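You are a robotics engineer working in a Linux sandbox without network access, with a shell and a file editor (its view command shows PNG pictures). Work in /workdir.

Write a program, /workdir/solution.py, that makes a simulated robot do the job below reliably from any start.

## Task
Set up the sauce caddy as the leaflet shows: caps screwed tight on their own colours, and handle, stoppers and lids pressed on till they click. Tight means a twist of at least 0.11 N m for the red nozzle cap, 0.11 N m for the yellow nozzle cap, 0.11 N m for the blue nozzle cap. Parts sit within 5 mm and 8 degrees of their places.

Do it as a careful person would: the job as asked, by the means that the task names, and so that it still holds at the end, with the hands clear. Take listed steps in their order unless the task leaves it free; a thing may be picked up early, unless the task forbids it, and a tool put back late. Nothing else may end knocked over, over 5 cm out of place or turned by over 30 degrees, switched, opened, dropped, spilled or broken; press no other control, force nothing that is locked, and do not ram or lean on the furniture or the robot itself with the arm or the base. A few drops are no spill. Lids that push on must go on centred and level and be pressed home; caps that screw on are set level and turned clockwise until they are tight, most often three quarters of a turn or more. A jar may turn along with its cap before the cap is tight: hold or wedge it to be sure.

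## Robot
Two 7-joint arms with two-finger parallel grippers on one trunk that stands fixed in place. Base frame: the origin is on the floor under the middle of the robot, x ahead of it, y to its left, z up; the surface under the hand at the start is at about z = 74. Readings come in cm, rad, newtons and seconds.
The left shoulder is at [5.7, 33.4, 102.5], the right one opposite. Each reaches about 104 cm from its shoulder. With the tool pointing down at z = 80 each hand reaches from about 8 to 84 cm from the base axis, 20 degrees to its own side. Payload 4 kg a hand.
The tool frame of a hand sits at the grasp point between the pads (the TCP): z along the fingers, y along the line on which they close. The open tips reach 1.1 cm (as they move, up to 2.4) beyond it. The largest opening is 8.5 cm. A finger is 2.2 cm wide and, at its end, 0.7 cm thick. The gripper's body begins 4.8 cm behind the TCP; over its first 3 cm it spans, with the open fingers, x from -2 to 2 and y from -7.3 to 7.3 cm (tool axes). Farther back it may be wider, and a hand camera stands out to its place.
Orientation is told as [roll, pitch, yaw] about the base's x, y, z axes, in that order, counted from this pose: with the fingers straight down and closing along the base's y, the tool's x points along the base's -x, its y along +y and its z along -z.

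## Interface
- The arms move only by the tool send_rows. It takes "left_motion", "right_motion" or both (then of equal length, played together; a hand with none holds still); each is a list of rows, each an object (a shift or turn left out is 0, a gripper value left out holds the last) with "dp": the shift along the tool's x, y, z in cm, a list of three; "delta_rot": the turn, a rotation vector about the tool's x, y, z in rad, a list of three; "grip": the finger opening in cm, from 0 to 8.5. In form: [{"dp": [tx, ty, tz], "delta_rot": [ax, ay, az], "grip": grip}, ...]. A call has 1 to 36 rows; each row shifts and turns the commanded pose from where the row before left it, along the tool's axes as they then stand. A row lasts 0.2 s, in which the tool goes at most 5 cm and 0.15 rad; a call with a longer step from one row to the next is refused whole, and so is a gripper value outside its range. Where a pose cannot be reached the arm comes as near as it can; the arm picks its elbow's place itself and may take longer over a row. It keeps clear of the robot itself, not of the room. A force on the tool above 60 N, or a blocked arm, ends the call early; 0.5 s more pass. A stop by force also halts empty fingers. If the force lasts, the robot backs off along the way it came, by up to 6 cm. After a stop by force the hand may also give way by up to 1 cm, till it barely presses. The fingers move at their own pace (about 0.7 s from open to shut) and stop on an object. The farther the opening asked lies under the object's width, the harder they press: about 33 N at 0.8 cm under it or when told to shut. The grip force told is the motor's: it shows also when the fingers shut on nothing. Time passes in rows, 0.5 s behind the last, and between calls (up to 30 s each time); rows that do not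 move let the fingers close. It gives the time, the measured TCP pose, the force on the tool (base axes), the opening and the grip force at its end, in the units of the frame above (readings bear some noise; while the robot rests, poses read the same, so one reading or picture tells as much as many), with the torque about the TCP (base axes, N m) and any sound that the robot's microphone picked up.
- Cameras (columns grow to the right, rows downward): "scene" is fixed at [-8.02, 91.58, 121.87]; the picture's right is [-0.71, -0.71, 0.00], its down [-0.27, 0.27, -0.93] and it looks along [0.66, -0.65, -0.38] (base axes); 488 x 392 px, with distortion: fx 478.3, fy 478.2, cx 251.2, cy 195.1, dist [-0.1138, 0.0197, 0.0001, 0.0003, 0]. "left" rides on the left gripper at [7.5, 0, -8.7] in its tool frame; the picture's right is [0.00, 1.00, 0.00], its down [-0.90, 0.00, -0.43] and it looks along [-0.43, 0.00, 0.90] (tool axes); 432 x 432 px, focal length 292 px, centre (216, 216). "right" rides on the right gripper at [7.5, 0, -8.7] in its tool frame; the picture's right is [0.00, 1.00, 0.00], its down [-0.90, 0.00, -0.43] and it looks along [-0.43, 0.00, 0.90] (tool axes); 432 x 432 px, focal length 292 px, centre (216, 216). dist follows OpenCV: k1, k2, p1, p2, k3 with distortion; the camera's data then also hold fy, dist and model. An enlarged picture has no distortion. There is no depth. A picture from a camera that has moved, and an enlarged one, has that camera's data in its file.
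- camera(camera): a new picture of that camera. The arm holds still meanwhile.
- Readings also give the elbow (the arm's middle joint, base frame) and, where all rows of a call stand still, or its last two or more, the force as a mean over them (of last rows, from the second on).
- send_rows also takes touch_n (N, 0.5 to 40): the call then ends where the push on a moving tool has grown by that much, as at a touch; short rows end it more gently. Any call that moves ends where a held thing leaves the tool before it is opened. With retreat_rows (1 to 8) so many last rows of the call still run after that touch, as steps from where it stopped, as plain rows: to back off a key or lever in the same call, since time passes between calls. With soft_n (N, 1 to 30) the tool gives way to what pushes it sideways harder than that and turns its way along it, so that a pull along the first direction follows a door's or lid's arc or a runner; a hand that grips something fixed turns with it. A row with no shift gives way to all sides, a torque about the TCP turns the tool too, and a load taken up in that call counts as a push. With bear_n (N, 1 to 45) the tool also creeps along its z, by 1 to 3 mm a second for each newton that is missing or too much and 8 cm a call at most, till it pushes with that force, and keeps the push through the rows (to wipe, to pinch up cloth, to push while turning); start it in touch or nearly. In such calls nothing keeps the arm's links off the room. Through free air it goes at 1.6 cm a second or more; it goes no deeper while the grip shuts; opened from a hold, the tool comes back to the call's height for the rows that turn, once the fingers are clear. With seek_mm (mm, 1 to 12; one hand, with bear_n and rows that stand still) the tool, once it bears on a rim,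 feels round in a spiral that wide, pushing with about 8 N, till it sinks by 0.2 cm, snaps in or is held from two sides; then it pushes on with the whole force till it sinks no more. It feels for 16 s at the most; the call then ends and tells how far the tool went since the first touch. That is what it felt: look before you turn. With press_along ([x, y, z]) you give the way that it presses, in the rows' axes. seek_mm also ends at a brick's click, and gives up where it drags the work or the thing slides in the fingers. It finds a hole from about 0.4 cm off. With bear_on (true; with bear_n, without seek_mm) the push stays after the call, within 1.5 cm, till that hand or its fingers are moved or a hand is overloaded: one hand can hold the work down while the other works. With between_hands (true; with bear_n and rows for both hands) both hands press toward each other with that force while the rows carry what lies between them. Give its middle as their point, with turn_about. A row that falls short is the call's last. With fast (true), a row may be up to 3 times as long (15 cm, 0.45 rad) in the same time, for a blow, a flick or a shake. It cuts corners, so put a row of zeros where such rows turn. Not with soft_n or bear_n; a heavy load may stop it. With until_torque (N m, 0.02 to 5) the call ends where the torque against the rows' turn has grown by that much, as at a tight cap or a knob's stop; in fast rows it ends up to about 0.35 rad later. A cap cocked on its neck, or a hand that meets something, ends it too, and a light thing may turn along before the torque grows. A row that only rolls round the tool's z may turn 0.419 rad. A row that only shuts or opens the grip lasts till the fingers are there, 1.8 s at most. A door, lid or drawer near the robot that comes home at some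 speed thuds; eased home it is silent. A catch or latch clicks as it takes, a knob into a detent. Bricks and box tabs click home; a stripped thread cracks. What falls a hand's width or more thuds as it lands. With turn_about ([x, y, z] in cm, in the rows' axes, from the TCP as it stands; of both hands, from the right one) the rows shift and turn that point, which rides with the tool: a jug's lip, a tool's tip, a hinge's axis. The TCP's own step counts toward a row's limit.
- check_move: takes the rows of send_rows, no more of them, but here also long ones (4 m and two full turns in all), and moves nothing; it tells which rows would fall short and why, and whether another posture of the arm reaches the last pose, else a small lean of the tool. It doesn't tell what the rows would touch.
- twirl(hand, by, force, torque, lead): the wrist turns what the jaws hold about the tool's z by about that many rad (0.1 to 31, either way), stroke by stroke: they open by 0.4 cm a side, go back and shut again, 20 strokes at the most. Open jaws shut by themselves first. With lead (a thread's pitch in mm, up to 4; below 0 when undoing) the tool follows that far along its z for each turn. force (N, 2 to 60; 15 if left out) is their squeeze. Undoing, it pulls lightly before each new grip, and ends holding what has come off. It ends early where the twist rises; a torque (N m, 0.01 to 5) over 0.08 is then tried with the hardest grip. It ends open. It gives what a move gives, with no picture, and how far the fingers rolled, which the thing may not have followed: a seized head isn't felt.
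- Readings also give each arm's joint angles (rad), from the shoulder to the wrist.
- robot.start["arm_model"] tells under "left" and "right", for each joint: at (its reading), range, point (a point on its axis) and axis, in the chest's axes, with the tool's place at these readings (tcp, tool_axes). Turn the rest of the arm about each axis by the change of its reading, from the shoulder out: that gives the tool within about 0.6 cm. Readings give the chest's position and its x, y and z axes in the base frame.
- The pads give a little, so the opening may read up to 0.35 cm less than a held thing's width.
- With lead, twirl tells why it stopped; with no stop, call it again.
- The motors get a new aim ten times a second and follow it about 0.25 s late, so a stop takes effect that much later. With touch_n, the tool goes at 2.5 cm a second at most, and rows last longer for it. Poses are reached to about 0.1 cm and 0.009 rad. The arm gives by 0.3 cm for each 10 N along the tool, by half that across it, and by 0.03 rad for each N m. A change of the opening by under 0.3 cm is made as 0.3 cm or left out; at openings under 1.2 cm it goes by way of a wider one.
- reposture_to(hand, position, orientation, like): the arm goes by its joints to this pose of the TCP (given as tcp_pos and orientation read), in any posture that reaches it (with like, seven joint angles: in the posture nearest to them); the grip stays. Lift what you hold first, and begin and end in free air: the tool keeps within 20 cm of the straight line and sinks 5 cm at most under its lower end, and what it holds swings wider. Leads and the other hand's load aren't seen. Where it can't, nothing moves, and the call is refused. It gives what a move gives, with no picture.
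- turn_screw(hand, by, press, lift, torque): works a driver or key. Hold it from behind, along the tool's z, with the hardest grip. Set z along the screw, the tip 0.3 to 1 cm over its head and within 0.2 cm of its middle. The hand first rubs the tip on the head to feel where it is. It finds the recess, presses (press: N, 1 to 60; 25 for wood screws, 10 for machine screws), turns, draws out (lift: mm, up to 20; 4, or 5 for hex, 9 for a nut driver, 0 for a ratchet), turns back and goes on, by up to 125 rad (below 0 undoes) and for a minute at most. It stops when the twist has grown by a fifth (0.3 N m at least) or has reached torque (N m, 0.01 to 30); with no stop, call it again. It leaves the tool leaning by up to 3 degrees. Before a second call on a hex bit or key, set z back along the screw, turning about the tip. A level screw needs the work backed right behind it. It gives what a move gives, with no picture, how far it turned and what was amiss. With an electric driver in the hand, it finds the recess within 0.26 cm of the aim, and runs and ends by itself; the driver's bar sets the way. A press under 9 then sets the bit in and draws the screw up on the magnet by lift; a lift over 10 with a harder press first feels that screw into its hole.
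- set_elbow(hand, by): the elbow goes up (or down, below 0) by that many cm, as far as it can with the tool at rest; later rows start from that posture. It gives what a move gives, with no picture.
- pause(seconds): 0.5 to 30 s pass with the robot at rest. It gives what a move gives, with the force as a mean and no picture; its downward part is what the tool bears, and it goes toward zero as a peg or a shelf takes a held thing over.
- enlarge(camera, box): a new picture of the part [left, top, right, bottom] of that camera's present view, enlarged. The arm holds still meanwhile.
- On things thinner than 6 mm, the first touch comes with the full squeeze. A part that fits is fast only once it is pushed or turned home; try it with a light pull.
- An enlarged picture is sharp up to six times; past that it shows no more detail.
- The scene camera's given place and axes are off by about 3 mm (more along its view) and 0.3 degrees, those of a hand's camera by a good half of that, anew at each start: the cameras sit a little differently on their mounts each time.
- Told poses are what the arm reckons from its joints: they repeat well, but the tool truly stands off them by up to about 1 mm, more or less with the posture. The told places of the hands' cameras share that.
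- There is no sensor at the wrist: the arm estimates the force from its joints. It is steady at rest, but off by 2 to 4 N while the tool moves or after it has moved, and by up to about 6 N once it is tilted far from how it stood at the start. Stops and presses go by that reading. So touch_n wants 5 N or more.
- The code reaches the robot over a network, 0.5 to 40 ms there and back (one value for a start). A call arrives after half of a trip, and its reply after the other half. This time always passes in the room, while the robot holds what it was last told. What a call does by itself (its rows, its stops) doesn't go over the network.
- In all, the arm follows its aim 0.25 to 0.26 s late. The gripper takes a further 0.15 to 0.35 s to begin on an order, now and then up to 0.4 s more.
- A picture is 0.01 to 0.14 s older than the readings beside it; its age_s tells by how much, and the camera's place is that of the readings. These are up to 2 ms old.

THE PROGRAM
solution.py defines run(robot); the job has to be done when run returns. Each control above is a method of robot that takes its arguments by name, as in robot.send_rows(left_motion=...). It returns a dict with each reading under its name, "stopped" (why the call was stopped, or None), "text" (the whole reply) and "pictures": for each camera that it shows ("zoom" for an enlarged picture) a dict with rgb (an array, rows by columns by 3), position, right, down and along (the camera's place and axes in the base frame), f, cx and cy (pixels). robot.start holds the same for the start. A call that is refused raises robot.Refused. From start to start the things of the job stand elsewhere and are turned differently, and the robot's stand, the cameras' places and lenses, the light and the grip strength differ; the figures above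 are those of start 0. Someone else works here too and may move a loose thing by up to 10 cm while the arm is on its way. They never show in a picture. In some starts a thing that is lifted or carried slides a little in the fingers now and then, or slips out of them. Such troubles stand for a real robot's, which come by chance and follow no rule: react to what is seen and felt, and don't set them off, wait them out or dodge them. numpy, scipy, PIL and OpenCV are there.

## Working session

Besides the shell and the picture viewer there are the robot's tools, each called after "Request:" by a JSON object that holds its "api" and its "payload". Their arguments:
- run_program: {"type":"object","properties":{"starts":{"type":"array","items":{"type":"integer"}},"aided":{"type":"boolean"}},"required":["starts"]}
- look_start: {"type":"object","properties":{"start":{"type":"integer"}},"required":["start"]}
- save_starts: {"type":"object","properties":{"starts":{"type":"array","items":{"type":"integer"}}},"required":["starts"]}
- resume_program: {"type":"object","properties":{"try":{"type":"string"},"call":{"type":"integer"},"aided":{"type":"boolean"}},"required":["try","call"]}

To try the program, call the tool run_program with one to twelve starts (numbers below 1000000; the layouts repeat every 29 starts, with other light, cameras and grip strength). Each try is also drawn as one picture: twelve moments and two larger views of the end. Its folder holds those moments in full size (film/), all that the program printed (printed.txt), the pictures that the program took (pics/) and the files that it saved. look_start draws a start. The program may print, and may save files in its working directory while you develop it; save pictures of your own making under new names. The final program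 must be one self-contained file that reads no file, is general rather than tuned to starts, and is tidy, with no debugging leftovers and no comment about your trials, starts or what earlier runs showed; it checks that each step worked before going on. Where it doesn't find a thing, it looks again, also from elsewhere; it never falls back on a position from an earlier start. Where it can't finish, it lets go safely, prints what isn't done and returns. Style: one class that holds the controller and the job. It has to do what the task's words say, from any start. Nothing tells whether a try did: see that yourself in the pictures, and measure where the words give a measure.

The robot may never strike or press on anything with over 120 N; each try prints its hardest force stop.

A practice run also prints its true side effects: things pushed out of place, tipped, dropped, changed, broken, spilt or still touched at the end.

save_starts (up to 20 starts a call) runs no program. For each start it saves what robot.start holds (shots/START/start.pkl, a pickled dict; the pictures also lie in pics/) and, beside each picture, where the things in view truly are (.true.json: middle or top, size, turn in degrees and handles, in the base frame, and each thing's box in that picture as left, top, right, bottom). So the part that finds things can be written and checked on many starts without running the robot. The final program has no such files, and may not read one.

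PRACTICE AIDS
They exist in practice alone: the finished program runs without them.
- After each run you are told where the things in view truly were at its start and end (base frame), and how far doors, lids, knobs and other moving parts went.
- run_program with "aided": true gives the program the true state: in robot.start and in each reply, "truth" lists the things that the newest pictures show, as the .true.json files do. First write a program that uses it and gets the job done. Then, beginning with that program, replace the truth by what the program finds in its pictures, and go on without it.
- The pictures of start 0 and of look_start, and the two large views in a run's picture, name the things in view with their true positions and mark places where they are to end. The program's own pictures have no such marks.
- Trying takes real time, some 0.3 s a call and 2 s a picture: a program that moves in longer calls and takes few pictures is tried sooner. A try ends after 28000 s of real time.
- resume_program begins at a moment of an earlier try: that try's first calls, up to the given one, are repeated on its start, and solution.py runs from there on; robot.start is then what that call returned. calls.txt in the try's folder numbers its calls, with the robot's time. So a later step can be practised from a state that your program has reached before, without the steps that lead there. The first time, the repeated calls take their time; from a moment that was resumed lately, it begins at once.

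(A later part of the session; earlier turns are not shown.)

Request:
{"api": "run_program", "payload": {"starts": [248,249,250,251,252,255,260,311,312,315,317,292]}}

```text
start 248: the program ran to its end; ended at 1402 s after 877 calls; force stops 0; side effects: none; picture: runs/037_start248/film.png
truly, at the start (base frame, cm): short orange divider middle [66.5, -24.4, 76.8], turned -85.0 degrees; short orange divider middle [67.8, -39.4, 76.8], turned -85.0 degrees; chilli sauce bottle middle [62.7, 19.2, 80.7], turned 174.0 degrees; peanut sauce bottle middle [40.9, 28.4, 80.7], turned -124.0 degrees; sweet soy sauce bottle middle [41.8, 0.9, 80.7], turned 69.0 degrees; green topping jar middle [40.1, -13.0, 78.2], turned -164.0 degrees; pink topping jar middle [43.3, -35.4, 78.2], turned 83.0 degrees; steel pepper shaker middle [55.1, -39.8, 79.2], turned 78.0 degrees; black carrying handle middle [61.7, -32.3, 81.0], turned -85.0 degrees; red nozzle cap middle [42.3, 36.7, 76.5], turned 112.0 degrees; red tip stopper middle [64.2, -9.8, 75.8], turned 18.0 degrees; yellow nozzle cap middle [40.2, 7.9, 76.9], turned 0.0 degrees; yellow tip stopper middle [48.1, 25.3, 75.8], turned -145.0 degrees; blue nozzle cap middle [55.2, 30.6, 76.9], turned -40.0 degrees; blue tip stopper middle [34.4, 32.3, 75.8], turned -50.0 degrees; green jar lid middle [52.8, -48.5, 75.6], turned -107.0 degrees
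truly, at the end (base frame, cm): short orange divider middle [54.6, -9.2, 77.2], turned 4.0 degrees; short orange divider middle [54.2, -3.3, 77.2], turned 4.0 degrees; chilli sauce bottle middle [57.0, -0.1, 81.1], turned 172.0 degrees; peanut sauce bottle middle [57.5, -6.1, 81.1], turned 11.0 degrees; sweet soy sauce bottle middle [57.8, -12.1, 81.1], turned -123.0 degrees; green topping jar middle [51.0, -0.4, 78.6], turned -34.0 degrees; pink topping jar middle [52.0, -12.6, 78.6], turned 16.0 degrees; steel pepper shaker middle [51.4, -6.5, 79.6], turned 67.0 degrees; black carrying handle middle [54.4, -6.3, 81.4], turned 94.0 degrees; red nozzle cap middle [57.0, -0.1, 88.0], turned 61.0 degrees; red tip stopper middle [57.0, -0.1, 89.7], turned -51.0 degrees; yellow tip stopper middle [57.5, -6.1, 89.7], turned -151.0 degrees; blue nozzle cap middle [57.8, -12.1, 88.0], turned 54.0 degrees; blue tip stopper middle [57.8, -12.1, 89.7], turned 152.0 degrees; green jar lid middle [51.0, -0.4, 81.7], turned 26.0 degrees; pink jar lid middle [52.0, -12.6, 81.7], turned 108.0 degrees
The caddy is set up.

start 249: the program ran to its end; ended at 1388 s after 870 calls; force stops 0; side effects: none; picture: runs/037_start249/film.png
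truly, at the start (base frame, cm): short orange divider middle [59.5, -20.5, 76.8], turned -86.0 degrees; short orange divider middle [60.5, -35.4, 76.8], turned -86.0 degrees; chilli sauce bottle middle [40.1, 25.8, 80.7], turned -100.0 degrees; peanut sauce bottle middle [48.7, 23.1, 80.7], turned 82.0 degrees; sweet soy sauce bottle middle [34.5, 17.3, 80.7], turned 27.0 degrees; green topping jar middle [35.2, 3.2, 78.2], turned -6.0 degrees; pink topping jar middle [47.8, -48.9, 76.4], turned 177.0 degrees; steel pepper shaker middle [36.7, -42.8, 79.2], turned 19.0 degrees; black carrying handle middle [54.5, -28.3, 81.0], turned -86.0 degrees; red nozzle cap middle [37.0, 40.2, 76.6], turned -175.0 degrees; red tip stopper middle [39.0, 9.5, 75.8], turned -172.0 degrees; yellow nozzle cap middle [53.2, 12.6, 76.9], turned 41.0 degrees; yellow tip stopper middle [41.2, 33.8, 75.8], turned 144.0 degrees; blue nozzle cap middle [29.4, 27.7, 76.9], turned -169.0 degrees; blue tip stopper middle [48.8, 29.9, 75.8], turned 161.0 degrees; green jar lid middle [32.1, -25.9, 75.6], turned -46.0 degrees
truly, at the end (base frame, cm): short orange divider middle [48.0, -5.3, 77.2], turned -176.0 degrees; short orange divider middle [47.6, 0.7, 77.2], turned 4.0 degrees; chilli sauce bottle middle [50.4, 3.9, 81.1], turned -68.0 degrees; peanut sauce bottle middle [50.9, -1.9, 81.1], turned -132.0 degrees; sweet soy sauce bottle middle [51.2, -8.1, 81.1], turned 140.0 degrees; green topping jar middle [44.2, 3.6, 78.6], turned 50.0 degrees; pink topping jar middle [45.2, -8.6, 78.6], turned 72.0 degrees; steel pepper shaker middle [44.8, -2.6, 79.6], turned 178.0 degrees; black carrying handle middle [47.8, -2.3, 81.4], turned 94.0 degrees; red tip stopper middle [50.4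, 3.9, 89.7], turned -19.0 degrees; blue nozzle cap middle [51.2, -8.1, 88.0], turned -115.0 degrees; blue tip stopper middle [51.2, -8.1, 89.7], turned 2.0 degrees; green jar lid middle [44.2, 3.6, 81.7], turned 66.0 degrees; pink jar lid middle [45.2, -8.6, 81.7], turned -39.0 degrees; chicken dumpling pack middle [39.0, -69.6, 76.0], turned -83.0 degrees; prawn dumpling pack middle [48.9, -68.9, 76.0], turned -83.0 degrees
The caddy is set up.

start 250: the program ran to its end; ended at 1525 s after 1002 calls; force stops 0; side effects: none; picture: runs/037_start250/film.png
truly, at the start (base frame, cm): short orange divider middle [55.9, -28.7, 76.8], turned -100.0 degrees; short orange divider middle [53.2, -43.4, 76.8], turned -100.0 degrees; chilli sauce bottle middle [61.6, 19.3, 80.7], turned 128.0 degrees; peanut sauce bottle middle [62.5, 28.8, 80.7], turned 95.0 degrees; sweet soy sauce bottle middle [39.7, 9.3, 80.7], turned 147.0 degrees; green topping jar middle [44.6, -23.7, 78.2], turned -6.0 degrees; pink topping jar middle [44.6, -36.6, 78.2], turned 78.0 degrees; steel pepper shaker middle [28.2, -54.7, 76.3], turned 173.0 degrees; black carrying handle middle [49.1, -35.1, 81.0], turned -100.0 degrees; red nozzle cap middle [54.1, 31.8, 76.9], turned 61.0 degrees; red tip stopper middle [42.2, 3.2, 75.8], turned -165.0 degrees; yellow nozzle cap middle [34.5, -14.1, 76.9], turned -124.0 degrees; yellow tip stopper middle [46.4, 27.6, 75.8], turned -59.0 degrees; blue nozzle cap middle [40.1, 22.5, 76.9], turned -42.0 degrees; blue tip stopper middle [36.2, 29.0, 75.0], turned -39.0 degrees; green jar lid middle [35.0, -30.9, 75.6], turned -100.0 degrees
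truly, at the end (base frame, cm): short orange divider middle [48.7, -11.1, 77.2], turned 170.0 degrees; short orange divider middle [49.7, -5.2, 77.2], turned -10.0 degrees; chilli sauce bottle middle [53.2, -2.7, 81.1], turned 32.0 degrees; peanut sauce bottle middle [52.1, -8.6, 81.1], turned 148.0 degrees; sweet soy sauce bottle middle [51.0, -14.5, 81.1], turned -122.0 degrees; green topping jar middle [47.4, -1.5, 78.6], turned 109.0 degrees; pink topping jar middle [45.1, -13.5, 78.6], turned -173.0 degrees; steel pepper shaker middle [46.1, -7.7, 79.6], turned -170.0 degrees; black carrying handle middle [49.2, -8.2, 81.4], turned -100.0 degrees; red nozzle cap middle [53.2, -2.7, 88.0], turned -175.0 degrees; red tip stopper middle [53.2, -2.7, 89.7], turned -166.0 degrees; yellow nozzle cap middle [52.1, -8.6, 88.0], turned -28.0 degrees; yellow tip stopper middle [52.1, -8.6, 89.7], turned -86.0 degrees; blue nozzle cap middle [51.0, -14.5, 88.0], turned -86.0 degrees; blue tip stopper middle [51.0, -14.5, 89.7], turned 36.0 degrees; green jar lid middle [47.4, -1.5, 81.7], turned 20.0 degrees
Setback: the chilli bottle slipped out of the hand.
Setback: the chilli bottle slipped out of the hand.
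The caddy is set up.

start 251: the program ran to its end; ended at 1604 s after 1044 calls; force stops 0; side effects: none; picture: runs/037_start251/film.png
truly, at the start (base frame, cm): short orange divider middle [59.6, -26.9, 76.8], turned -93.0 degrees; short orange divider middle [58.9, -41.9, 76.8], turned -93.0 degrees; chilli sauce bottle middle [38.8, 32.0, 80.7], turned -32.0 degrees; peanut sauce bottle middle [51.3, 22.6, 80.7], turned 12.0 degrees; sweet soy sauce bottle middle [35.4, -2.0, 80.7], turned 97.0 degrees; green topping jar middle [48.4, -20.7, 78.2], turned -96.0 degrees; pink topping jar middle [47.3, -31.5, 78.2], turned -39.0 degrees; steel pepper shaker middle [37.7, -37.9, 79.2], turned -102.0 degrees; black carrying handle middle [53.7, -34.2, 81.0], turned -93.0 degrees; red nozzle cap middle [53.3, 33.7, 76.9], turned -46.0 degrees; red tip stopper middle [36.3, -11.2, 75.8], turned -162.0 degrees; yellow nozzle cap middle [52.6, 12.3, 76.9], turned 83.0 degrees; yellow tip stopper middle [36.1, 17.2, 75.8], turned 82.0 degrees; blue nozzle cap middle [39.3, 24.0, 76.9], turned 11.0 degrees; blue tip stopper middle [34.0, 6.5, 75.8], turned -71.0 degrees; green jar lid middle [33.8, -47.2, 75.6], turned -141.0 degrees
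truly, at the end (base frame, cm): short orange divider middle [50.1, -10.5, 77.2], turned 177.0 degrees; short orange divider middle [50.4, -4.6, 77.2], turned -3.0 degrees; chilli sauce bottle middle [53.5, -1.8, 81.1], turned -124.0 degrees; peanut sauce bottle middle [53.3, -7.7, 81.1], turned -157.0 degrees; sweet soy sauce bottle middle [52.9, -13.7, 81.1], turned -26.0 degrees; green topping jar middle [47.5, -1.3, 78.6], turned -59.0 degrees; pink topping jar middle [47.0, -13.5, 78.6], turned -125.0 degrees; steel pepper shaker middle [47.2, -7.5, 79.6], turned -28.0 degrees; black carrying handle middle [50.2, -7.6, 81.4], turned -93.0 degrees; red nozzle cap middle [53.5, -1.8, 88.0], turned 35.0 degrees; red tip stopper middle [53.5, -1.8, 89.7], turned 0.0 degrees; yellow nozzle cap middle [53.3, -7.7, 88.0], turned 139.0 degrees; yellow tip stopper middle [53.3, -7.7, 89.7], turned 38.0 degrees; blue nozzle cap middle [52.9, -13.7, 88.0], turned 70.0 degrees; blue tip stopper middle [52.9, -13.7, 89.7], turned 122.0 degrees; green jar lid middle [47.5, -1.3, 81.7], turned 15.0 degrees
Setback: the handle slipped out of the hand.
Setback: the soy bottle slipped out of the hand.
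Setback: the peanut bottle slipped out of the hand.
Setback: the pink lid slipped out of the hand.
The caddy is set up.

start 252: the program ran to its end; ended at 1366 s after 885 calls; force stops 0; side effects: none; picture: runs/037_start252/film.png
truly, at the start (base frame, cm): short orange divider middle [65.9, -31.7, 76.8], turned -91.0 degrees; short orange divider middle [65.5, -46.7, 76.8], turned -91.0 degrees; chilli sauce bottle middle [55.3, 19.0, 80.7], turned -167.0 degrees; peanut sauce bottle middle [46.7, 12.6, 80.7], turned -126.0 degrees; sweet soy sauce bottle middle [65.4, 6.8, 80.7], turned 90.0 degrees; green topping jar middle [41.0, -15.3, 78.2], turned 44.0 degrees; pink topping jar middle [35.8, -30.7, 77.8], turned 119.0 degrees; steel pepper shaker middle [38.1, -46.8, 79.2], turned -149.0 degrees; black carrying handle middle [60.2, -39.1, 81.0], turned -91.0 degrees; red nozzle cap middle [62.9, 20.6, 76.9], turned -21.0 degrees; red tip stopper middle [43.7, 5.5, 75.8], turned 157.0 degrees; yellow nozzle cap middle [54.0, 9.7, 76.9], turned -127.0 degrees; yellow tip stopper middle [55.6, 31.0, 74.8], turned 180.0 degrees; blue nozzle cap middle [37.8, 1.8, 76.7], turned -78.0 degrees; blue tip stopper middle [44.0, 25.3, 75.8], turned -59.0 degrees; green jar lid middle [51.2, -41.1, 75.6], turned 157.0 degrees
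truly, at the end (base frame, cm): short orange divider middle [56.2, -9.4, 77.2], turned -2.0 degrees; short orange divider middle [56.0, -15.4, 77.2], turned -1.0 degrees; chilli sauce bottle middle [59.3, -6.5, 81.1], turned 96.0 degrees; peanut sauce bottle middle [59.2, -12.4, 81.1], turned -161.0 degrees; sweet soy sauce bottle middle [58.9, -18.5, 81.1], turned -103.0 degrees; green topping jar middle [53.2, -6.1, 78.6], turned 113.0 degrees; pink topping jar middle [53.0, -18.7, 78.6], turned -69.0 degrees; steel pepper shaker middle [53.0, -12.5, 79.6], turned -58.0 degrees; black carrying handle middle [56.1, -12.4, 81.4], turned 88.0 degrees; red nozzle cap middle [59.3, -6.5, 88.0], turned 60.0 degrees; red tip stopper middle [59.3, -6.5, 89.7], turned 113.0 degrees; yellow nozzle cap middle [59.2, -12.4, 88.0], turned -133.0 degrees; yellow tip stopper middle [59.2, -12.4, 89.7], turned 152.0 degrees; blue nozzle cap middle [58.9, -18.5, 88.0], turned -90.0 degrees; blue tip stopper middle [58.9, -18.5, 89.7], turned -177.0 degrees; green jar lid middle [53.2, -6.1, 81.7], turned -75.0 degrees
The caddy is set up.

start 255: the program ran to its end; ended at 1391 s after 945 calls; force stops 0; side effects: none; picture: runs/037_start255/film.png
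truly, at the start (base frame, cm): short orange divider middle [53.2, -35.2, 76.8], turned -95.0 degrees; short orange divider middle [51.9, -50.1, 76.8], turned -95.0 degrees; chilli sauce bottle middle [57.9, 8.2, 80.7], turned -20.0 degrees; peanut sauce bottle middle [58.0, 17.3, 80.7], turned -115.0 degrees; sweet soy sauce bottle middle [46.5, 2.0, 80.7], turned -67.0 degrees; green topping jar middle [31.8, -3.8, 78.2], turned -93.0 degrees; pink topping jar middle [27.6, -46.9, 78.2], turned -102.0 degrees; steel pepper shaker middle [34.4, -63.7, 76.3], turned 171.0 degrees; black carrying handle middle [47.1, -42.1, 81.0], turned -95.0 degrees; red nozzle cap middle [50.5, 12.5, 76.9], turned 122.0 degrees; red tip stopper middle [30.9, -22.0, 75.8], turned 72.0 degrees; yellow nozzle cap middle [56.4, -11.8, 76.9], turned 113.0 degrees; yellow tip stopper middle [29.7, 10.6, 75.8], turned 5.0 degrees; blue nozzle cap middle [31.6, 29.2, 76.5], turned -124.0 degrees; blue tip stopper middle [54.9, 27.0, 74.8], turned 178.0 degrees; green jar lid middle [41.1, -41.0, 75.6], turned -86.0 degrees
truly, at the end (base frame, cm): short orange divider middle [44.4, -18.3, 77.2], turned -5.0 degrees; short orange divider middle [44.9, -12.3, 77.2], turned -5.0 degrees; chilli sauce bottle middle [48.0, -9.6, 81.1], turned -147.0 degrees; peanut sauce bottle middle [47.7, -15.6, 81.1], turned -121.0 degrees; sweet soy sauce bottle middle [47.1, -21.6, 81.1], turned -146.0 degrees; green topping jar middle [42.1, -8.8, 78.6], turned 6.0 degrees; pink topping jar middle [41.1, -21.1, 78.6], turned -177.0 degrees; steel pepper shaker middle [41.6, -15.0, 79.6], turned -86.0 degrees; black carrying handle middle [44.6, -15.3, 81.4], turned 85.0 degrees; red nozzle cap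 middle [48.0, -9.6, 88.0], turned -50.0 degrees; yellow nozzle cap middle [47.7, -15.6, 88.0], turned -84.0 degrees; blue nozzle cap middle [47.1, -21.6, 88.0], turned 50.0 degrees; blue tip stopper middle [47.1, -21.6, 89.7], turned -61.0 degrees; green jar lid middle [42.1, -8.8, 81.7], turned 10.0 degrees; pink jar lid middle [41.1, -21.1, 81.7], turned -85.0 degrees; chicken dumpling pack middle [25.1, -80.4, 76.0], turned -92.0 degrees
The caddy is set up.

start 260: the program ran to its end; ended at 1407 s after 915 calls; force stops 0; side effects: none; picture: runs/037_start260/film.png
truly, at the start (base frame, cm): short orange divider middle [65.3, -27.2, 76.8], turned -90.0 degrees; short orange divider middle [65.3, -42.2, 76.8], turned -90.0 degrees; chilli sauce bottle middle [78.0, 21.8, 76.4], turned 92.0 degrees; peanut sauce bottle middle [37.5, 25.4, 80.7], turned -95.0 degrees; sweet soy sauce bottle middle [45.3, 7.9, 80.7], turned -44.0 degrees; green topping jar middle [39.9, -15.1, 78.2], turned -10.0 degrees; pink topping jar middle [38.3, -24.5, 78.2], turned -77.0 degrees; steel pepper shaker middle [50.2, -47.9, 79.2], turned 104.0 degrees; black carrying handle middle [59.8, -34.7, 81.0], turned -90.0 degrees; red nozzle cap middle [58.0, 21.6, 76.9], turned 74.0 degrees; red tip stopper middle [39.4, 10.0, 75.8], turned -16.0 degrees; yellow nozzle cap middle [64.2, -12.4, 76.9], turned -85.0 degrees; yellow tip stopper middle [61.0, 35.1, 75.0], turned 58.0 degrees; blue nozzle cap middle [45.8, 15.8, 76.9], turned -9.0 degrees; blue tip stopper middle [47.5, 20.3, 75.8], turned -66.0 degrees; green jar lid middle [43.7, -40.3, 75.6], turned 137.0 degrees
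truly, at the end (base frame, cm): short orange divider middle [54.7, -11.2, 77.2], turned -1.0 degrees; short orange divider middle [54.8, -5.2, 77.2], turned -1.0 degrees; chilli sauce bottle middle [57.8, -2.3, 81.1], turned -9.0 degrees; peanut sauce bottle middle [58.0, -8.3, 81.1], turned 130.0 degrees; sweet soy sauce bottle middle [57.7, -14.4, 81.1], turned 100.0 degrees; green topping jar middle [51.8, -2.0, 78.6], turned 68.0 degrees; pink topping jar middle [51.8, -14.5, 78.6], turned 84.0 degrees; steel pepper shaker middle [51.7, -8.2, 79.6], turned 26.0 degrees; black carrying handle middle [54.8, -8.3, 81.4], turned 89.0 degrees; red nozzle cap middle [57.8, -2.3, 88.0], turned -41.0 degrees; red tip stopper middle [57.8, -2.3, 89.7], turned -15.0 degrees; yellow nozzle cap middle [58.0, -8.3, 88.0], turned -62.0 degrees; yellow tip stopper middle [58.0, -8.3, 89.7], turned -13.0 degrees; blue nozzle cap middle [57.7, -14.4, 88.0], turned 50.0 degrees; blue tip stopper middle [57.7, -14.4, 89.7], turned 144.0 degrees; green jar lid middle [51.8, -2.0, 81.7], turned -141.0 degrees
The caddy is set up.

start 311: the program ran to its end; ended at 1329 s after 874 calls; force stops 0; side effects: none; picture: runs/037_start311/film.png
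truly, at the start (base frame, cm): short orange divider middle [80.2, -10.3, 76.8], turned -76.0 degrees; short orange divider middle [83.8, -24.9, 76.8], turned -76.0 degrees; chilli sauce bottle middle [49.7, 39.9, 80.7], turned -176.0 degrees; peanut sauce bottle middle [69.3, 41.7, 80.7], turned 92.0 degrees; sweet soy sauce bottle middle [65.2, 29.6, 80.7], turned 133.0 degrees; green topping jar middle [58.3, -19.8, 78.2], turned 34.0 degrees; pink topping jar middle [71.4, -28.0, 78.2], turned -73.0 degrees; steel pepper shaker middle [70.0, -35.8, 79.2], turned 33.0 degrees; black carrying handle middle [76.6, -18.9, 81.0], turned -76.0 degrees; red nozzle cap middle [42.8, 23.9, 76.9], turned -98.0 degrees; red tip stopper middle [74.3, 16.8, 75.8], turned 66.0 degrees; yellow nozzle cap middle [54.5, 19.3, 76.9], turned -53.0 degrees; yellow tip stopper middle [44.2, 11.7, 75.0], turned -102.0 degrees; blue nozzle cap middle [41.9, 38.2, 76.9], turned 108.0 degrees; blue tip stopper middle [57.5, 46.6, 75.8], turned -136.0 degrees; green jar lid middle [61.9, -38.4, 75.6], turned 169.0 degrees
truly, at the end (base frame, cm): short orange divider middle [66.2, 2.5, 77.2], turned 14.0 degrees; short orange divider middle [64.8, 8.3, 77.2], turned -166.0 degrees; chilli sauce bottle middle [67.0, 12.0, 81.1], turned -112.0 degrees; peanut sauce bottle middle [68.5, 6.2, 81.1], turned -108.0 degrees; sweet soy sauce bottle middle [69.8, 0.3, 81.1], turned 120.0 degrees; green topping jar middle [61.0, 10.7, 78.6], turned 39.0 degrees; pink topping jar middle [64.1, -1.1, 78.6], turned 68.0 degrees; steel pepper shaker middle [62.7, 4.7, 79.6], turned 7.0 degrees; black carrying handle middle [65.5, 5.5, 81.4], turned 104.0 degrees; red nozzle cap middle [67.0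, 12.0, 88.0], turned -62.0 degrees; red tip stopper middle [67.0, 12.0, 89.7], turned 58.0 degrees; yellow nozzle cap middle [68.5, 6.2, 88.0], turned -117.0 degrees; yellow tip stopper middle [68.5, 6.2, 89.7], turned 22.0 degrees; blue nozzle cap middle [69.8, 0.3, 88.0], turned -25.0 degrees; blue tip stopper middle [69.8, 0.3, 89.7], turned 130.0 degrees; green jar lid middle [61.0, 10.7, 81.7], turned -173.0 degrees
The caddy is set up.

start 312: the program ran to its end; ended at 1419 s after 903 calls; force stops 0; side effects: none; picture: runs/037_start312/film.png
truly, at the start (base frame, cm): short orange divider middle [63.6, -23.6, 76.8], turned -96.0 degrees; short orange divider middle [62.0, -38.5, 76.8], turned -96.0 degrees; chilli sauce bottle middle [79.9, 20.1, 76.4], turned 83.0 degrees; peanut sauce bottle middle [70.0, 33.8, 80.7], turned 141.0 degrees; sweet soy sauce bottle middle [43.7, 6.6, 80.7], turned 174.0 degrees; green topping jar middle [40.5, -25.5, 78.2], turned 179.0 degrees; pink topping jar middle [52.5, -29.1, 78.2], turned -75.0 degrees; steel pepper shaker middle [52.1, -44.2, 79.2], turned 85.0 degrees; black carrying handle middle [57.3, -30.5, 81.0], turned -96.0 degrees; red nozzle cap middle [48.9, 27.8, 76.9], turned 164.0 degrees; red tip stopper middle [67.4, 1.5, 75.8], turned -3.0 degrees; yellow nozzle cap middle [65.1, 8.4, 76.9], turned 172.0 degrees; yellow tip stopper middle [41.9, 26.0, 75.8], turned 29.0 degrees; blue nozzle cap middle [55.8, 37.7, 76.9], turned 179.0 degrees; blue tip stopper middle [41.4, 22.2, 75.8], turned -91.0 degrees; green jar lid middle [36.6, -37.1, 75.6], turned 31.0 degrees
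truly, at the end (base frame, cm): short orange divider middle [55.0, -6.6, 77.2], turned 173.0 degrees; short orange divider middle [55.7, -0.7, 77.2], turned -6.0 degrees; chilli sauce bottle middle [59.0, 1.9, 81.1], turned -24.0 degrees; peanut sauce bottle middle [58.4, -4.0, 81.1], turned -154.0 degrees; sweet soy sauce bottle middle [57.5, -10.1, 81.1], turned -65.0 degrees; green topping jar middle [53.0, 2.8, 78.6], turned -137.0 degrees; pink topping jar middle [51.6, -9.4, 78.6], turned 58.0 degrees; steel pepper shaker middle [52.3, -3.3, 79.6], turned 77.0 degrees; black carrying handle middle [55.4, -3.7, 81.4], turned 84.0 degrees; red nozzle cap middle [59.0, 1.9, 88.0], turned 166.0 degrees; red tip stopper middle [59.0, 1.9, 89.7], turned 115.0 degrees; yellow nozzle cap middle [58.4, -4.0, 88.0], turned -146.0 degrees; yellow tip stopper middle [58.4, -4.0, 89.7], turned -73.0 degrees; blue nozzle cap middle [57.5, -10.1, 88.0], turned 43.0 degrees; blue tip stopper middle [57.5, -10.1, 89.7], turned 20.0 degrees; green jar lid middle [53.0, 2.8, 81.7], turned 165.0 degrees
The caddy is set up.

start 315: the program ran to its end; ended at 1500 s after 931 calls; force stops 0; side effects: none; picture: runs/037_start315/film.png
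truly, at the start (base frame, cm): short orange divider middle [70.3, -23.0, 76.8], turned -93.0 degrees; short orange divider middle [69.6, -38.0, 76.8], turned -93.0 degrees; chilli sauce bottle middle [84.7, 30.7, 76.4], turned -94.0 degrees; peanut sauce bottle middle [51.0, 37.6, 80.7], turned -44.0 degrees; sweet soy sauce bottle middle [73.0, 18.2, 80.7], turned -136.0 degrees; green topping jar middle [59.2, -17.7, 78.2], turned 163.0 degrees; pink topping jar middle [59.9, -29.4, 78.2], turned 96.0 degrees; steel pepper shaker middle [55.7, -37.5, 79.2], turned -114.0 degrees; black carrying handle middle [64.5, -30.2, 81.0], turned -93.0 degrees; red nozzle cap middle [59.4, 40.0, 76.6], turned 12.0 degrees; red tip stopper middle [70.6, -2.2, 75.8], turned 143.0 degrees; yellow nozzle cap middle [46.6, -2.0, 76.9], turned 61.0 degrees; yellow tip stopper middle [70.3, 27.7, 75.8], turned 78.0 degrees; blue nozzle cap middle [42.0, 6.4, 76.5], turned -159.0 degrees; blue tip stopper middle [43.6, 24.1, 75.0], turned 59.0 degrees; green jar lid middle [43.2, -34.3, 75.6], turned -25.0 degrees
truly, at the end (base frame, cm): short orange divider middle [60.8, -6.3, 77.2], turned -3.0 degrees; short orange divider middle [61.1, -0.3, 77.2], turned -3.0 degrees; chilli sauce bottle middle [64.4, 2.5, 81.1], turned 131.0 degrees; peanut sauce bottle middle [64.0, -3.4, 81.1], turned 43.0 degrees; sweet soy sauce bottle middle [63.7, -9.4, 81.1], turned -8.0 degrees; green topping jar middle [58.1, 2.9, 78.6], turned -148.0 degrees; pink topping jar middle [57.7, -9.1, 78.6], turned 11.0 degrees; steel pepper shaker middle [57.9, -3.2, 79.6], turned -171.0 degrees; black carrying handle middle [61.0, -3.3, 81.4], turned 87.0 degrees; red nozzle cap middle [64.4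, 2.5, 88.0], turned -27.0 degrees; red tip stopper middle [64.4, 2.5, 89.7], turned 99.0 degrees; yellow nozzle cap middle [64.0, -3.4, 88.0], turned -34.0 degrees; yellow tip stopper middle [64.0, -3.4, 89.7], turned 37.0 degrees; blue nozzle cap middle [63.7, -9.4, 88.0], turned -57.0 degrees; blue tip stopper middle [63.7, -9.4, 89.7], turned -23.0 degrees; green jar lid middle [58.1, 2.9, 81.7], turned 49.0 degrees
The caddy is set up.

start 317: the program ran to its end; ended at 1321 s after 889 calls; force stops 0; side effects: none; picture: runs/037_start317/film.png
truly, at the start (base frame, cm): short orange divider middle [63.9, -20.2, 76.8], turned -91.0 degrees; short orange divider middle [63.7, -35.2, 76.8], turned -91.0 degrees; chilli sauce bottle middle [38.4, 48.8, 76.3], turned 4.0 degrees; peanut sauce bottle middle [60.8, 28.3, 80.7], turned 78.0 degrees; sweet soy sauce bottle middle [54.6, 14.7, 80.7], turned 128.0 degrees; green topping jar middle [50.5, -14.5, 78.2], turned 6.0 degrees; pink topping jar middle [52.6, -28.5, 78.2], turned -52.0 degrees; steel pepper shaker middle [42.9, -34.1, 79.2], turned -27.0 degrees; black carrying handle middle [58.3, -27.6, 81.0], turned -91.0 degrees; red nozzle cap middle [37.6, 28.2, 76.9], turned 1.0 degrees; red tip stopper middle [41.6, 2.4, 75.8], turned -5.0 degrees; yellow nozzle cap middle [46.6, 20.7, 76.9], turned 51.0 degrees; yellow tip stopper middle [47.3, 27.6, 75.8], turned 19.0 degrees; blue nozzle cap middle [35.9, 40.8, 76.5], turned -28.0 degrees; blue tip stopper middle [48.5, 33.5, 75.8], turned -71.0 degrees; green jar lid middle [37.1, -6.2, 75.6], turned 129.0 degrees
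truly, at the end (base frame, cm): short orange divider middle [53.9, -4.0, 77.2], turned 179.0 degrees; short orange divider middle [54.0, 2.0, 77.2], turned -1.0 degrees; chilli sauce bottle middle [57.0, 4.8, 81.1], turned 83.0 degrees; peanut sauce bottle middle [57.1, -1.1, 81.1], turned -163.0 degrees; sweet soy sauce bottle middle [56.9, -7.1, 81.1], turned -66.0 degrees; green topping jar middle [51.1, 5.2, 78.6], turned 61.0 degrees; pink topping jar middle [50.9, -7.2, 78.6], turned 55.0 degrees; steel pepper shaker middle [50.8, -0.9, 79.6], turned -153.0 degrees; black carrying handle middle [53.9, -1.0, 81.4], turned 89.0 degrees; red nozzle cap middle [57.0, 4.8, 88.0], turned 73.0 degrees; red tip stopper middle [57.0, 4.8, 89.7], turned -130.0 degrees; yellow nozzle cap middle [57.1, -1.1, 88.0], turned 170.0 degrees; yellow tip stopper middle [57.1, -1.1, 89.7], turned -143.0 degrees; blue nozzle cap middle [56.9, -7.1, 88.0], turned 74.0 degrees; blue tip stopper middle [56.9, -7.1, 89.7], turned -58.0 degrees; green jar lid middle [51.1, 5.2, 81.7], turned 175.0 degrees
The caddy is set up.

start 292: the program ran to its end; ended at 1418 s after 880 calls; force stops 0; side effects: none; picture: runs/037_start292/film.png
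truly, at the start (base frame, cm): short orange divider middle [74.4, -23.5, 76.8], turned -77.0 degrees; short orange divider middle [77.7, -38.1, 76.8], turned -77.0 degrees; chilli sauce bottle middle [37.9, 15.6, 80.7], turned 9.0 degrees; peanut sauce bottle middle [50.9, 27.5, 80.7], turned -138.0 degrees; sweet soy sauce bottle middle [60.3, 11.4, 80.7], turned -96.0 degrees; green topping jar middle [53.0, -32.7, 78.2], turned 84.0 degrees; pink topping jar middle [64.4, -39.2, 78.2], turned 117.0 degrees; steel pepper shaker middle [67.1, -45.8, 79.2], turned -172.0 degrees; black carrying handle middle [70.7, -32.0, 81.0], turned -77.0 degrees; red nozzle cap middle [61.4, 39.9, 76.1], turned 74.0 degrees; red tip stopper middle [51.1, -24.3, 75.8], turned 58.0 degrees; yellow nozzle cap middle [43.4, 0.4, 76.9], turned 113.0 degrees; yellow tip stopper middle [43.4, 27.5, 75.8], turned 85.0 degrees; blue nozzle cap middle [33.9, 22.7, 76.6], turned 63.0 degrees; blue tip stopper middle [35.9, 31.9, 75.0], turned -84.0 degrees; green jar lid middle [55.0, -41.7, 75.6], turned -114.0 degrees
truly, at the end (base frame, cm): short orange divider middle [60.8, -10.2, 77.2], turned 13.0 degrees; short orange divider middle [59.4, -4.3, 77.2], turned 13.0 degrees; chilli sauce bottle middle [61.8, -0.9, 81.1], turned -139.0 degrees; peanut sauce bottle middle [63.1, -6.5, 81.1], turned 46.0 degrees; sweet soy sauce bottle middle [64.4, -12.4, 81.1], turned 54.0 degrees; green topping jar middle [55.8, -1.7, 78.6], turned 101.0 degrees; pink topping jar middle [58.6, -14.0, 78.6], turned 164.0 degrees; steel pepper shaker middle [57.1, -7.9, 79.6], turned -46.0 degrees; black carrying handle middle [60.1, -7.2, 81.4], turned -77.0 degrees; red nozzle cap middle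 [61.8, -0.9, 88.0], turned 113.0 degrees; red tip stopper middle [61.8, -0.9, 89.7], turned -57.0 degrees; yellow nozzle cap middle [63.1, -6.5, 88.0], turned 58.0 degrees; blue nozzle cap middle [64.4, -12.4, 88.0], turned 20.0 degrees; blue tip stopper middle [64.4, -12.4, 89.7], turned 44.0 degrees; green jar lid middle [55.8, -1.7, 81.7], turned -72.0 degrees; pink jar lid middle [58.6, -14.0, 81.7], turned -30.0 degrees
The caddy is set up.
```

```bash
cd /workdir; cat dev/offs.py; cat dev/ends.py; python3 dev/ends.py 037; ls runs/037_start250; grep -m3 -i "snap\|pause" runs/037_start250/calls.txt | cut -c1-200
```

```text
"""cell offsets from told end places: start, handle xy, its turn, chilli, peanut, soy, green, pink, shaker"""
import numpy as np,sys
C=np.array([(3.05,6),(3.05,0),(3.05,-6),(-3.05,6),(-3.05,-6),(-3.05,0)])
A=[]
for l in sys.stdin.read().strip().split('\n'):
    v=np.array(l.replace(',',' ').split(),float); a=np.radians((v[3]+45)%90-45); R=np.array([[np.cos(a),-np.sin(a)],[np.sin(a),np.cos(a)]])
    o=(v[4:].reshape(-1,2)-v[1:3])@R-C; A.append(o); print(int(v[0]),np.linalg.norm(o,axis=1).round(2))
A=np.array(A); print(A.mean(0).round(2).tolist()); print(A.std(0).round(2).tolist())
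"""the program's last pictures of each try of a run, side by side"""
import glob,sys,cv2,numpy as np
ds=sorted(sum([glob.glob(f'/workdir/runs/{a}*') for a in sys.argv[1:]],[]))
T=[]
for d in ds:
    fs=sorted(glob.glob(d+'/pics/*.png'),key=lambda f:int(f.split('/')[-1].split('_')[0]))
    im=cv2.imread(fs[-2]); im=cv2.resize(im[20:330,60:370],(380,380)); cv2.putText(im,d.split('start')[-1],(5,25),0,.8,(0,0,255),2); T.append(im)
while len(T)%4: T.append(T[0]*0)
cv2.imwrite('/workdir/pics/ends.png',np.vstack([np.hstack(T[i:i+4]) for i in range(0,len(T),4)]))
calls.txt
film
film.png
pics
printed.txt
solution.py
300 456.8 s pause
302 458.7 s pause
304 460.6 s pause
```

View /workdir/pics/ends.png

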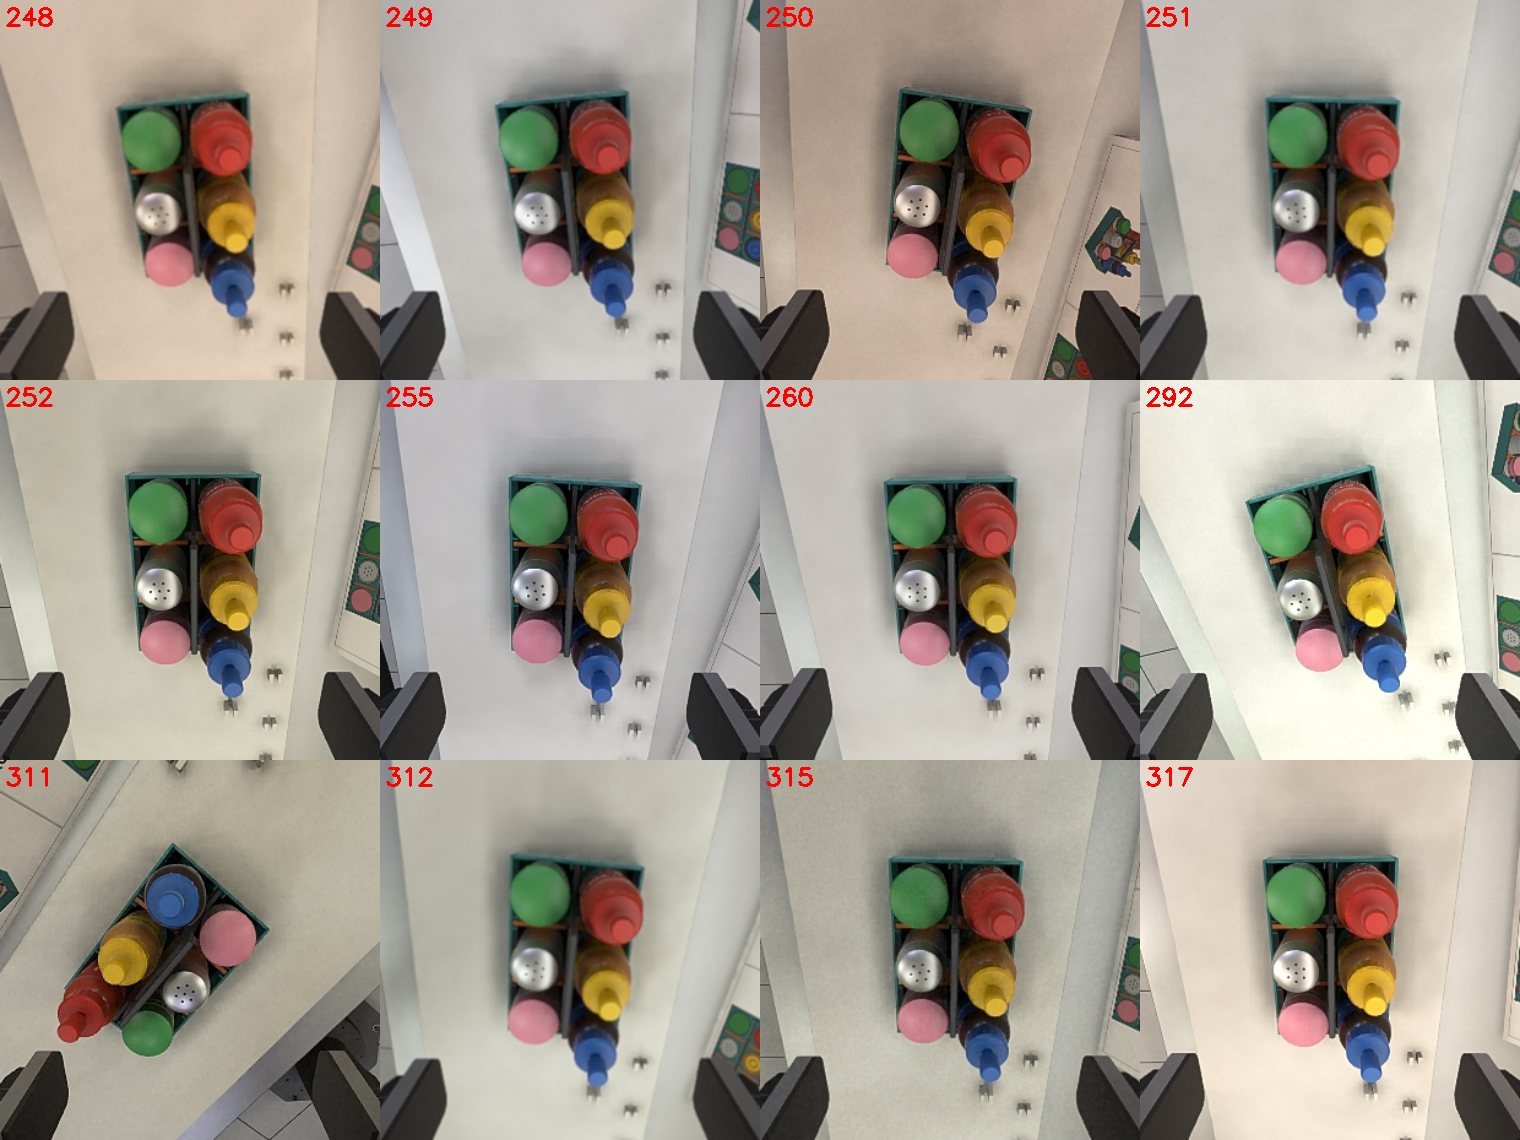

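```bash
cd /workdir; python3 dev/offs.py <<'EOF'
248 54.4 -6.3 94 57.0 -0.1 57.5 -6.1 57.8 -12.1 51.0 -0.4 52.0 -12.6 51.4 -6.5
249 47.8 -2.3 94 50.4 3.9 50.9 -1.9 51.2 -8.1 44.2 3.6 45.2 -8.6 44.8 -2.6
250 49.2 -8.2 -100 53.2 -2.7 52.1 -8.6 51.0 -14.5 47.4 -1.5 45.1 -13.5 46.1 -7.7
251 50.2 -7.6 -93 53.5 -1.8 53.3 -7.7 52.9 -13.7 47.5 -1.3 47.0 -13.5 47.2 -7.5
252 56.1 -12.4 88 59.3 -6.5 59.2 -12.4 58.9 -18.5 53.2 -6.1 53.0 -18.7 53.0 -12.5
255 44.6 -15.3 85 48.0 -9.6 47.7 -15.6 47.1 -21.6 42.1 -8.8 41.1 -21.1 41.6 -15.0
260 54.8 -8.3 89 57.8 -2.3 58.0 -8.3 57.7 -14.4 51.8 -2.0 51.8 -14.5 51.7 -8.2
311 65.5 5.5 104 67.0 12.0 68.5 6.2 69.8 0.3 61.0 10.7 64.1 -1.1 62.7 4.7
312 55.4 -3.7 84 59.0 1.9 58.4 -4.0 57.5 -10.1 53.0 2.8 51.6 -9.4 52.3 -3.3
315 61.0 -3.3 87 64.4 2.5 64.0 -3.4 63.7 -9.4 58.1 2.9 57.7 -9.1 57.9 -3.2
317 53.9 -1.0 89 57.0 4.8 57.1 -1.1 56.9 -7.1 51.1 5.2 50.9 -7.2 50.8 -0.9
292 60.1 -7.2 -77 61.8 -0.9 63.1 -6.5 64.4 -12.4 55.8 -1.7 58.6 -14.0 57.1 -7.9
EOF
cmp solution.py runs/037_start250/solution.py && echo "solution.py is the tested file"; grep -c "import sys\|pickle\|trace_tools\|truth" solution.py
```

```text
248 [0.02 0.06 0.07 0.14 0.25 0.04]
249 [0.02 0.2  0.07 0.19 0.1  0.1 ]
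250 [0.13 0.17 0.21 0.31 0.1  0.1 ]
251 [0.07 0.08 0.06 0.15 0.17 0.08]
252 [0.06 0.12 0.04 0.21 0.44 0.21]
255 [0.16 0.07 0.06 0.26 0.11 0.05]
260 [0.16 0.16 0.07 0.25 0.3  0.07]
311 [0.06 0.06 0.16 0.15 0.12 0.17]
312 [0.08 0.04 0.33 0.21 0.15 0.11]
315 [0.05 0.08 0.06 0.18 0.07 0.08]
317 [0.16 0.16 0.07 0.21 0.3  0.07]
292 [0.25 0.03 0.05 0.34 0.29 0.03]
[[-0.05, -0.03], [0.04, 0.04], [-0.07, -0.02], [-0.01, 0.19], [0.08, -0.13], [-0.01, -0.03]]
[[0.06, 0.09], [0.07, 0.07], [0.09, 0.06], [0.09, 0.08], [0.1, 0.13], [0.06, 0.08]]
solution.py is the tested file
0
```

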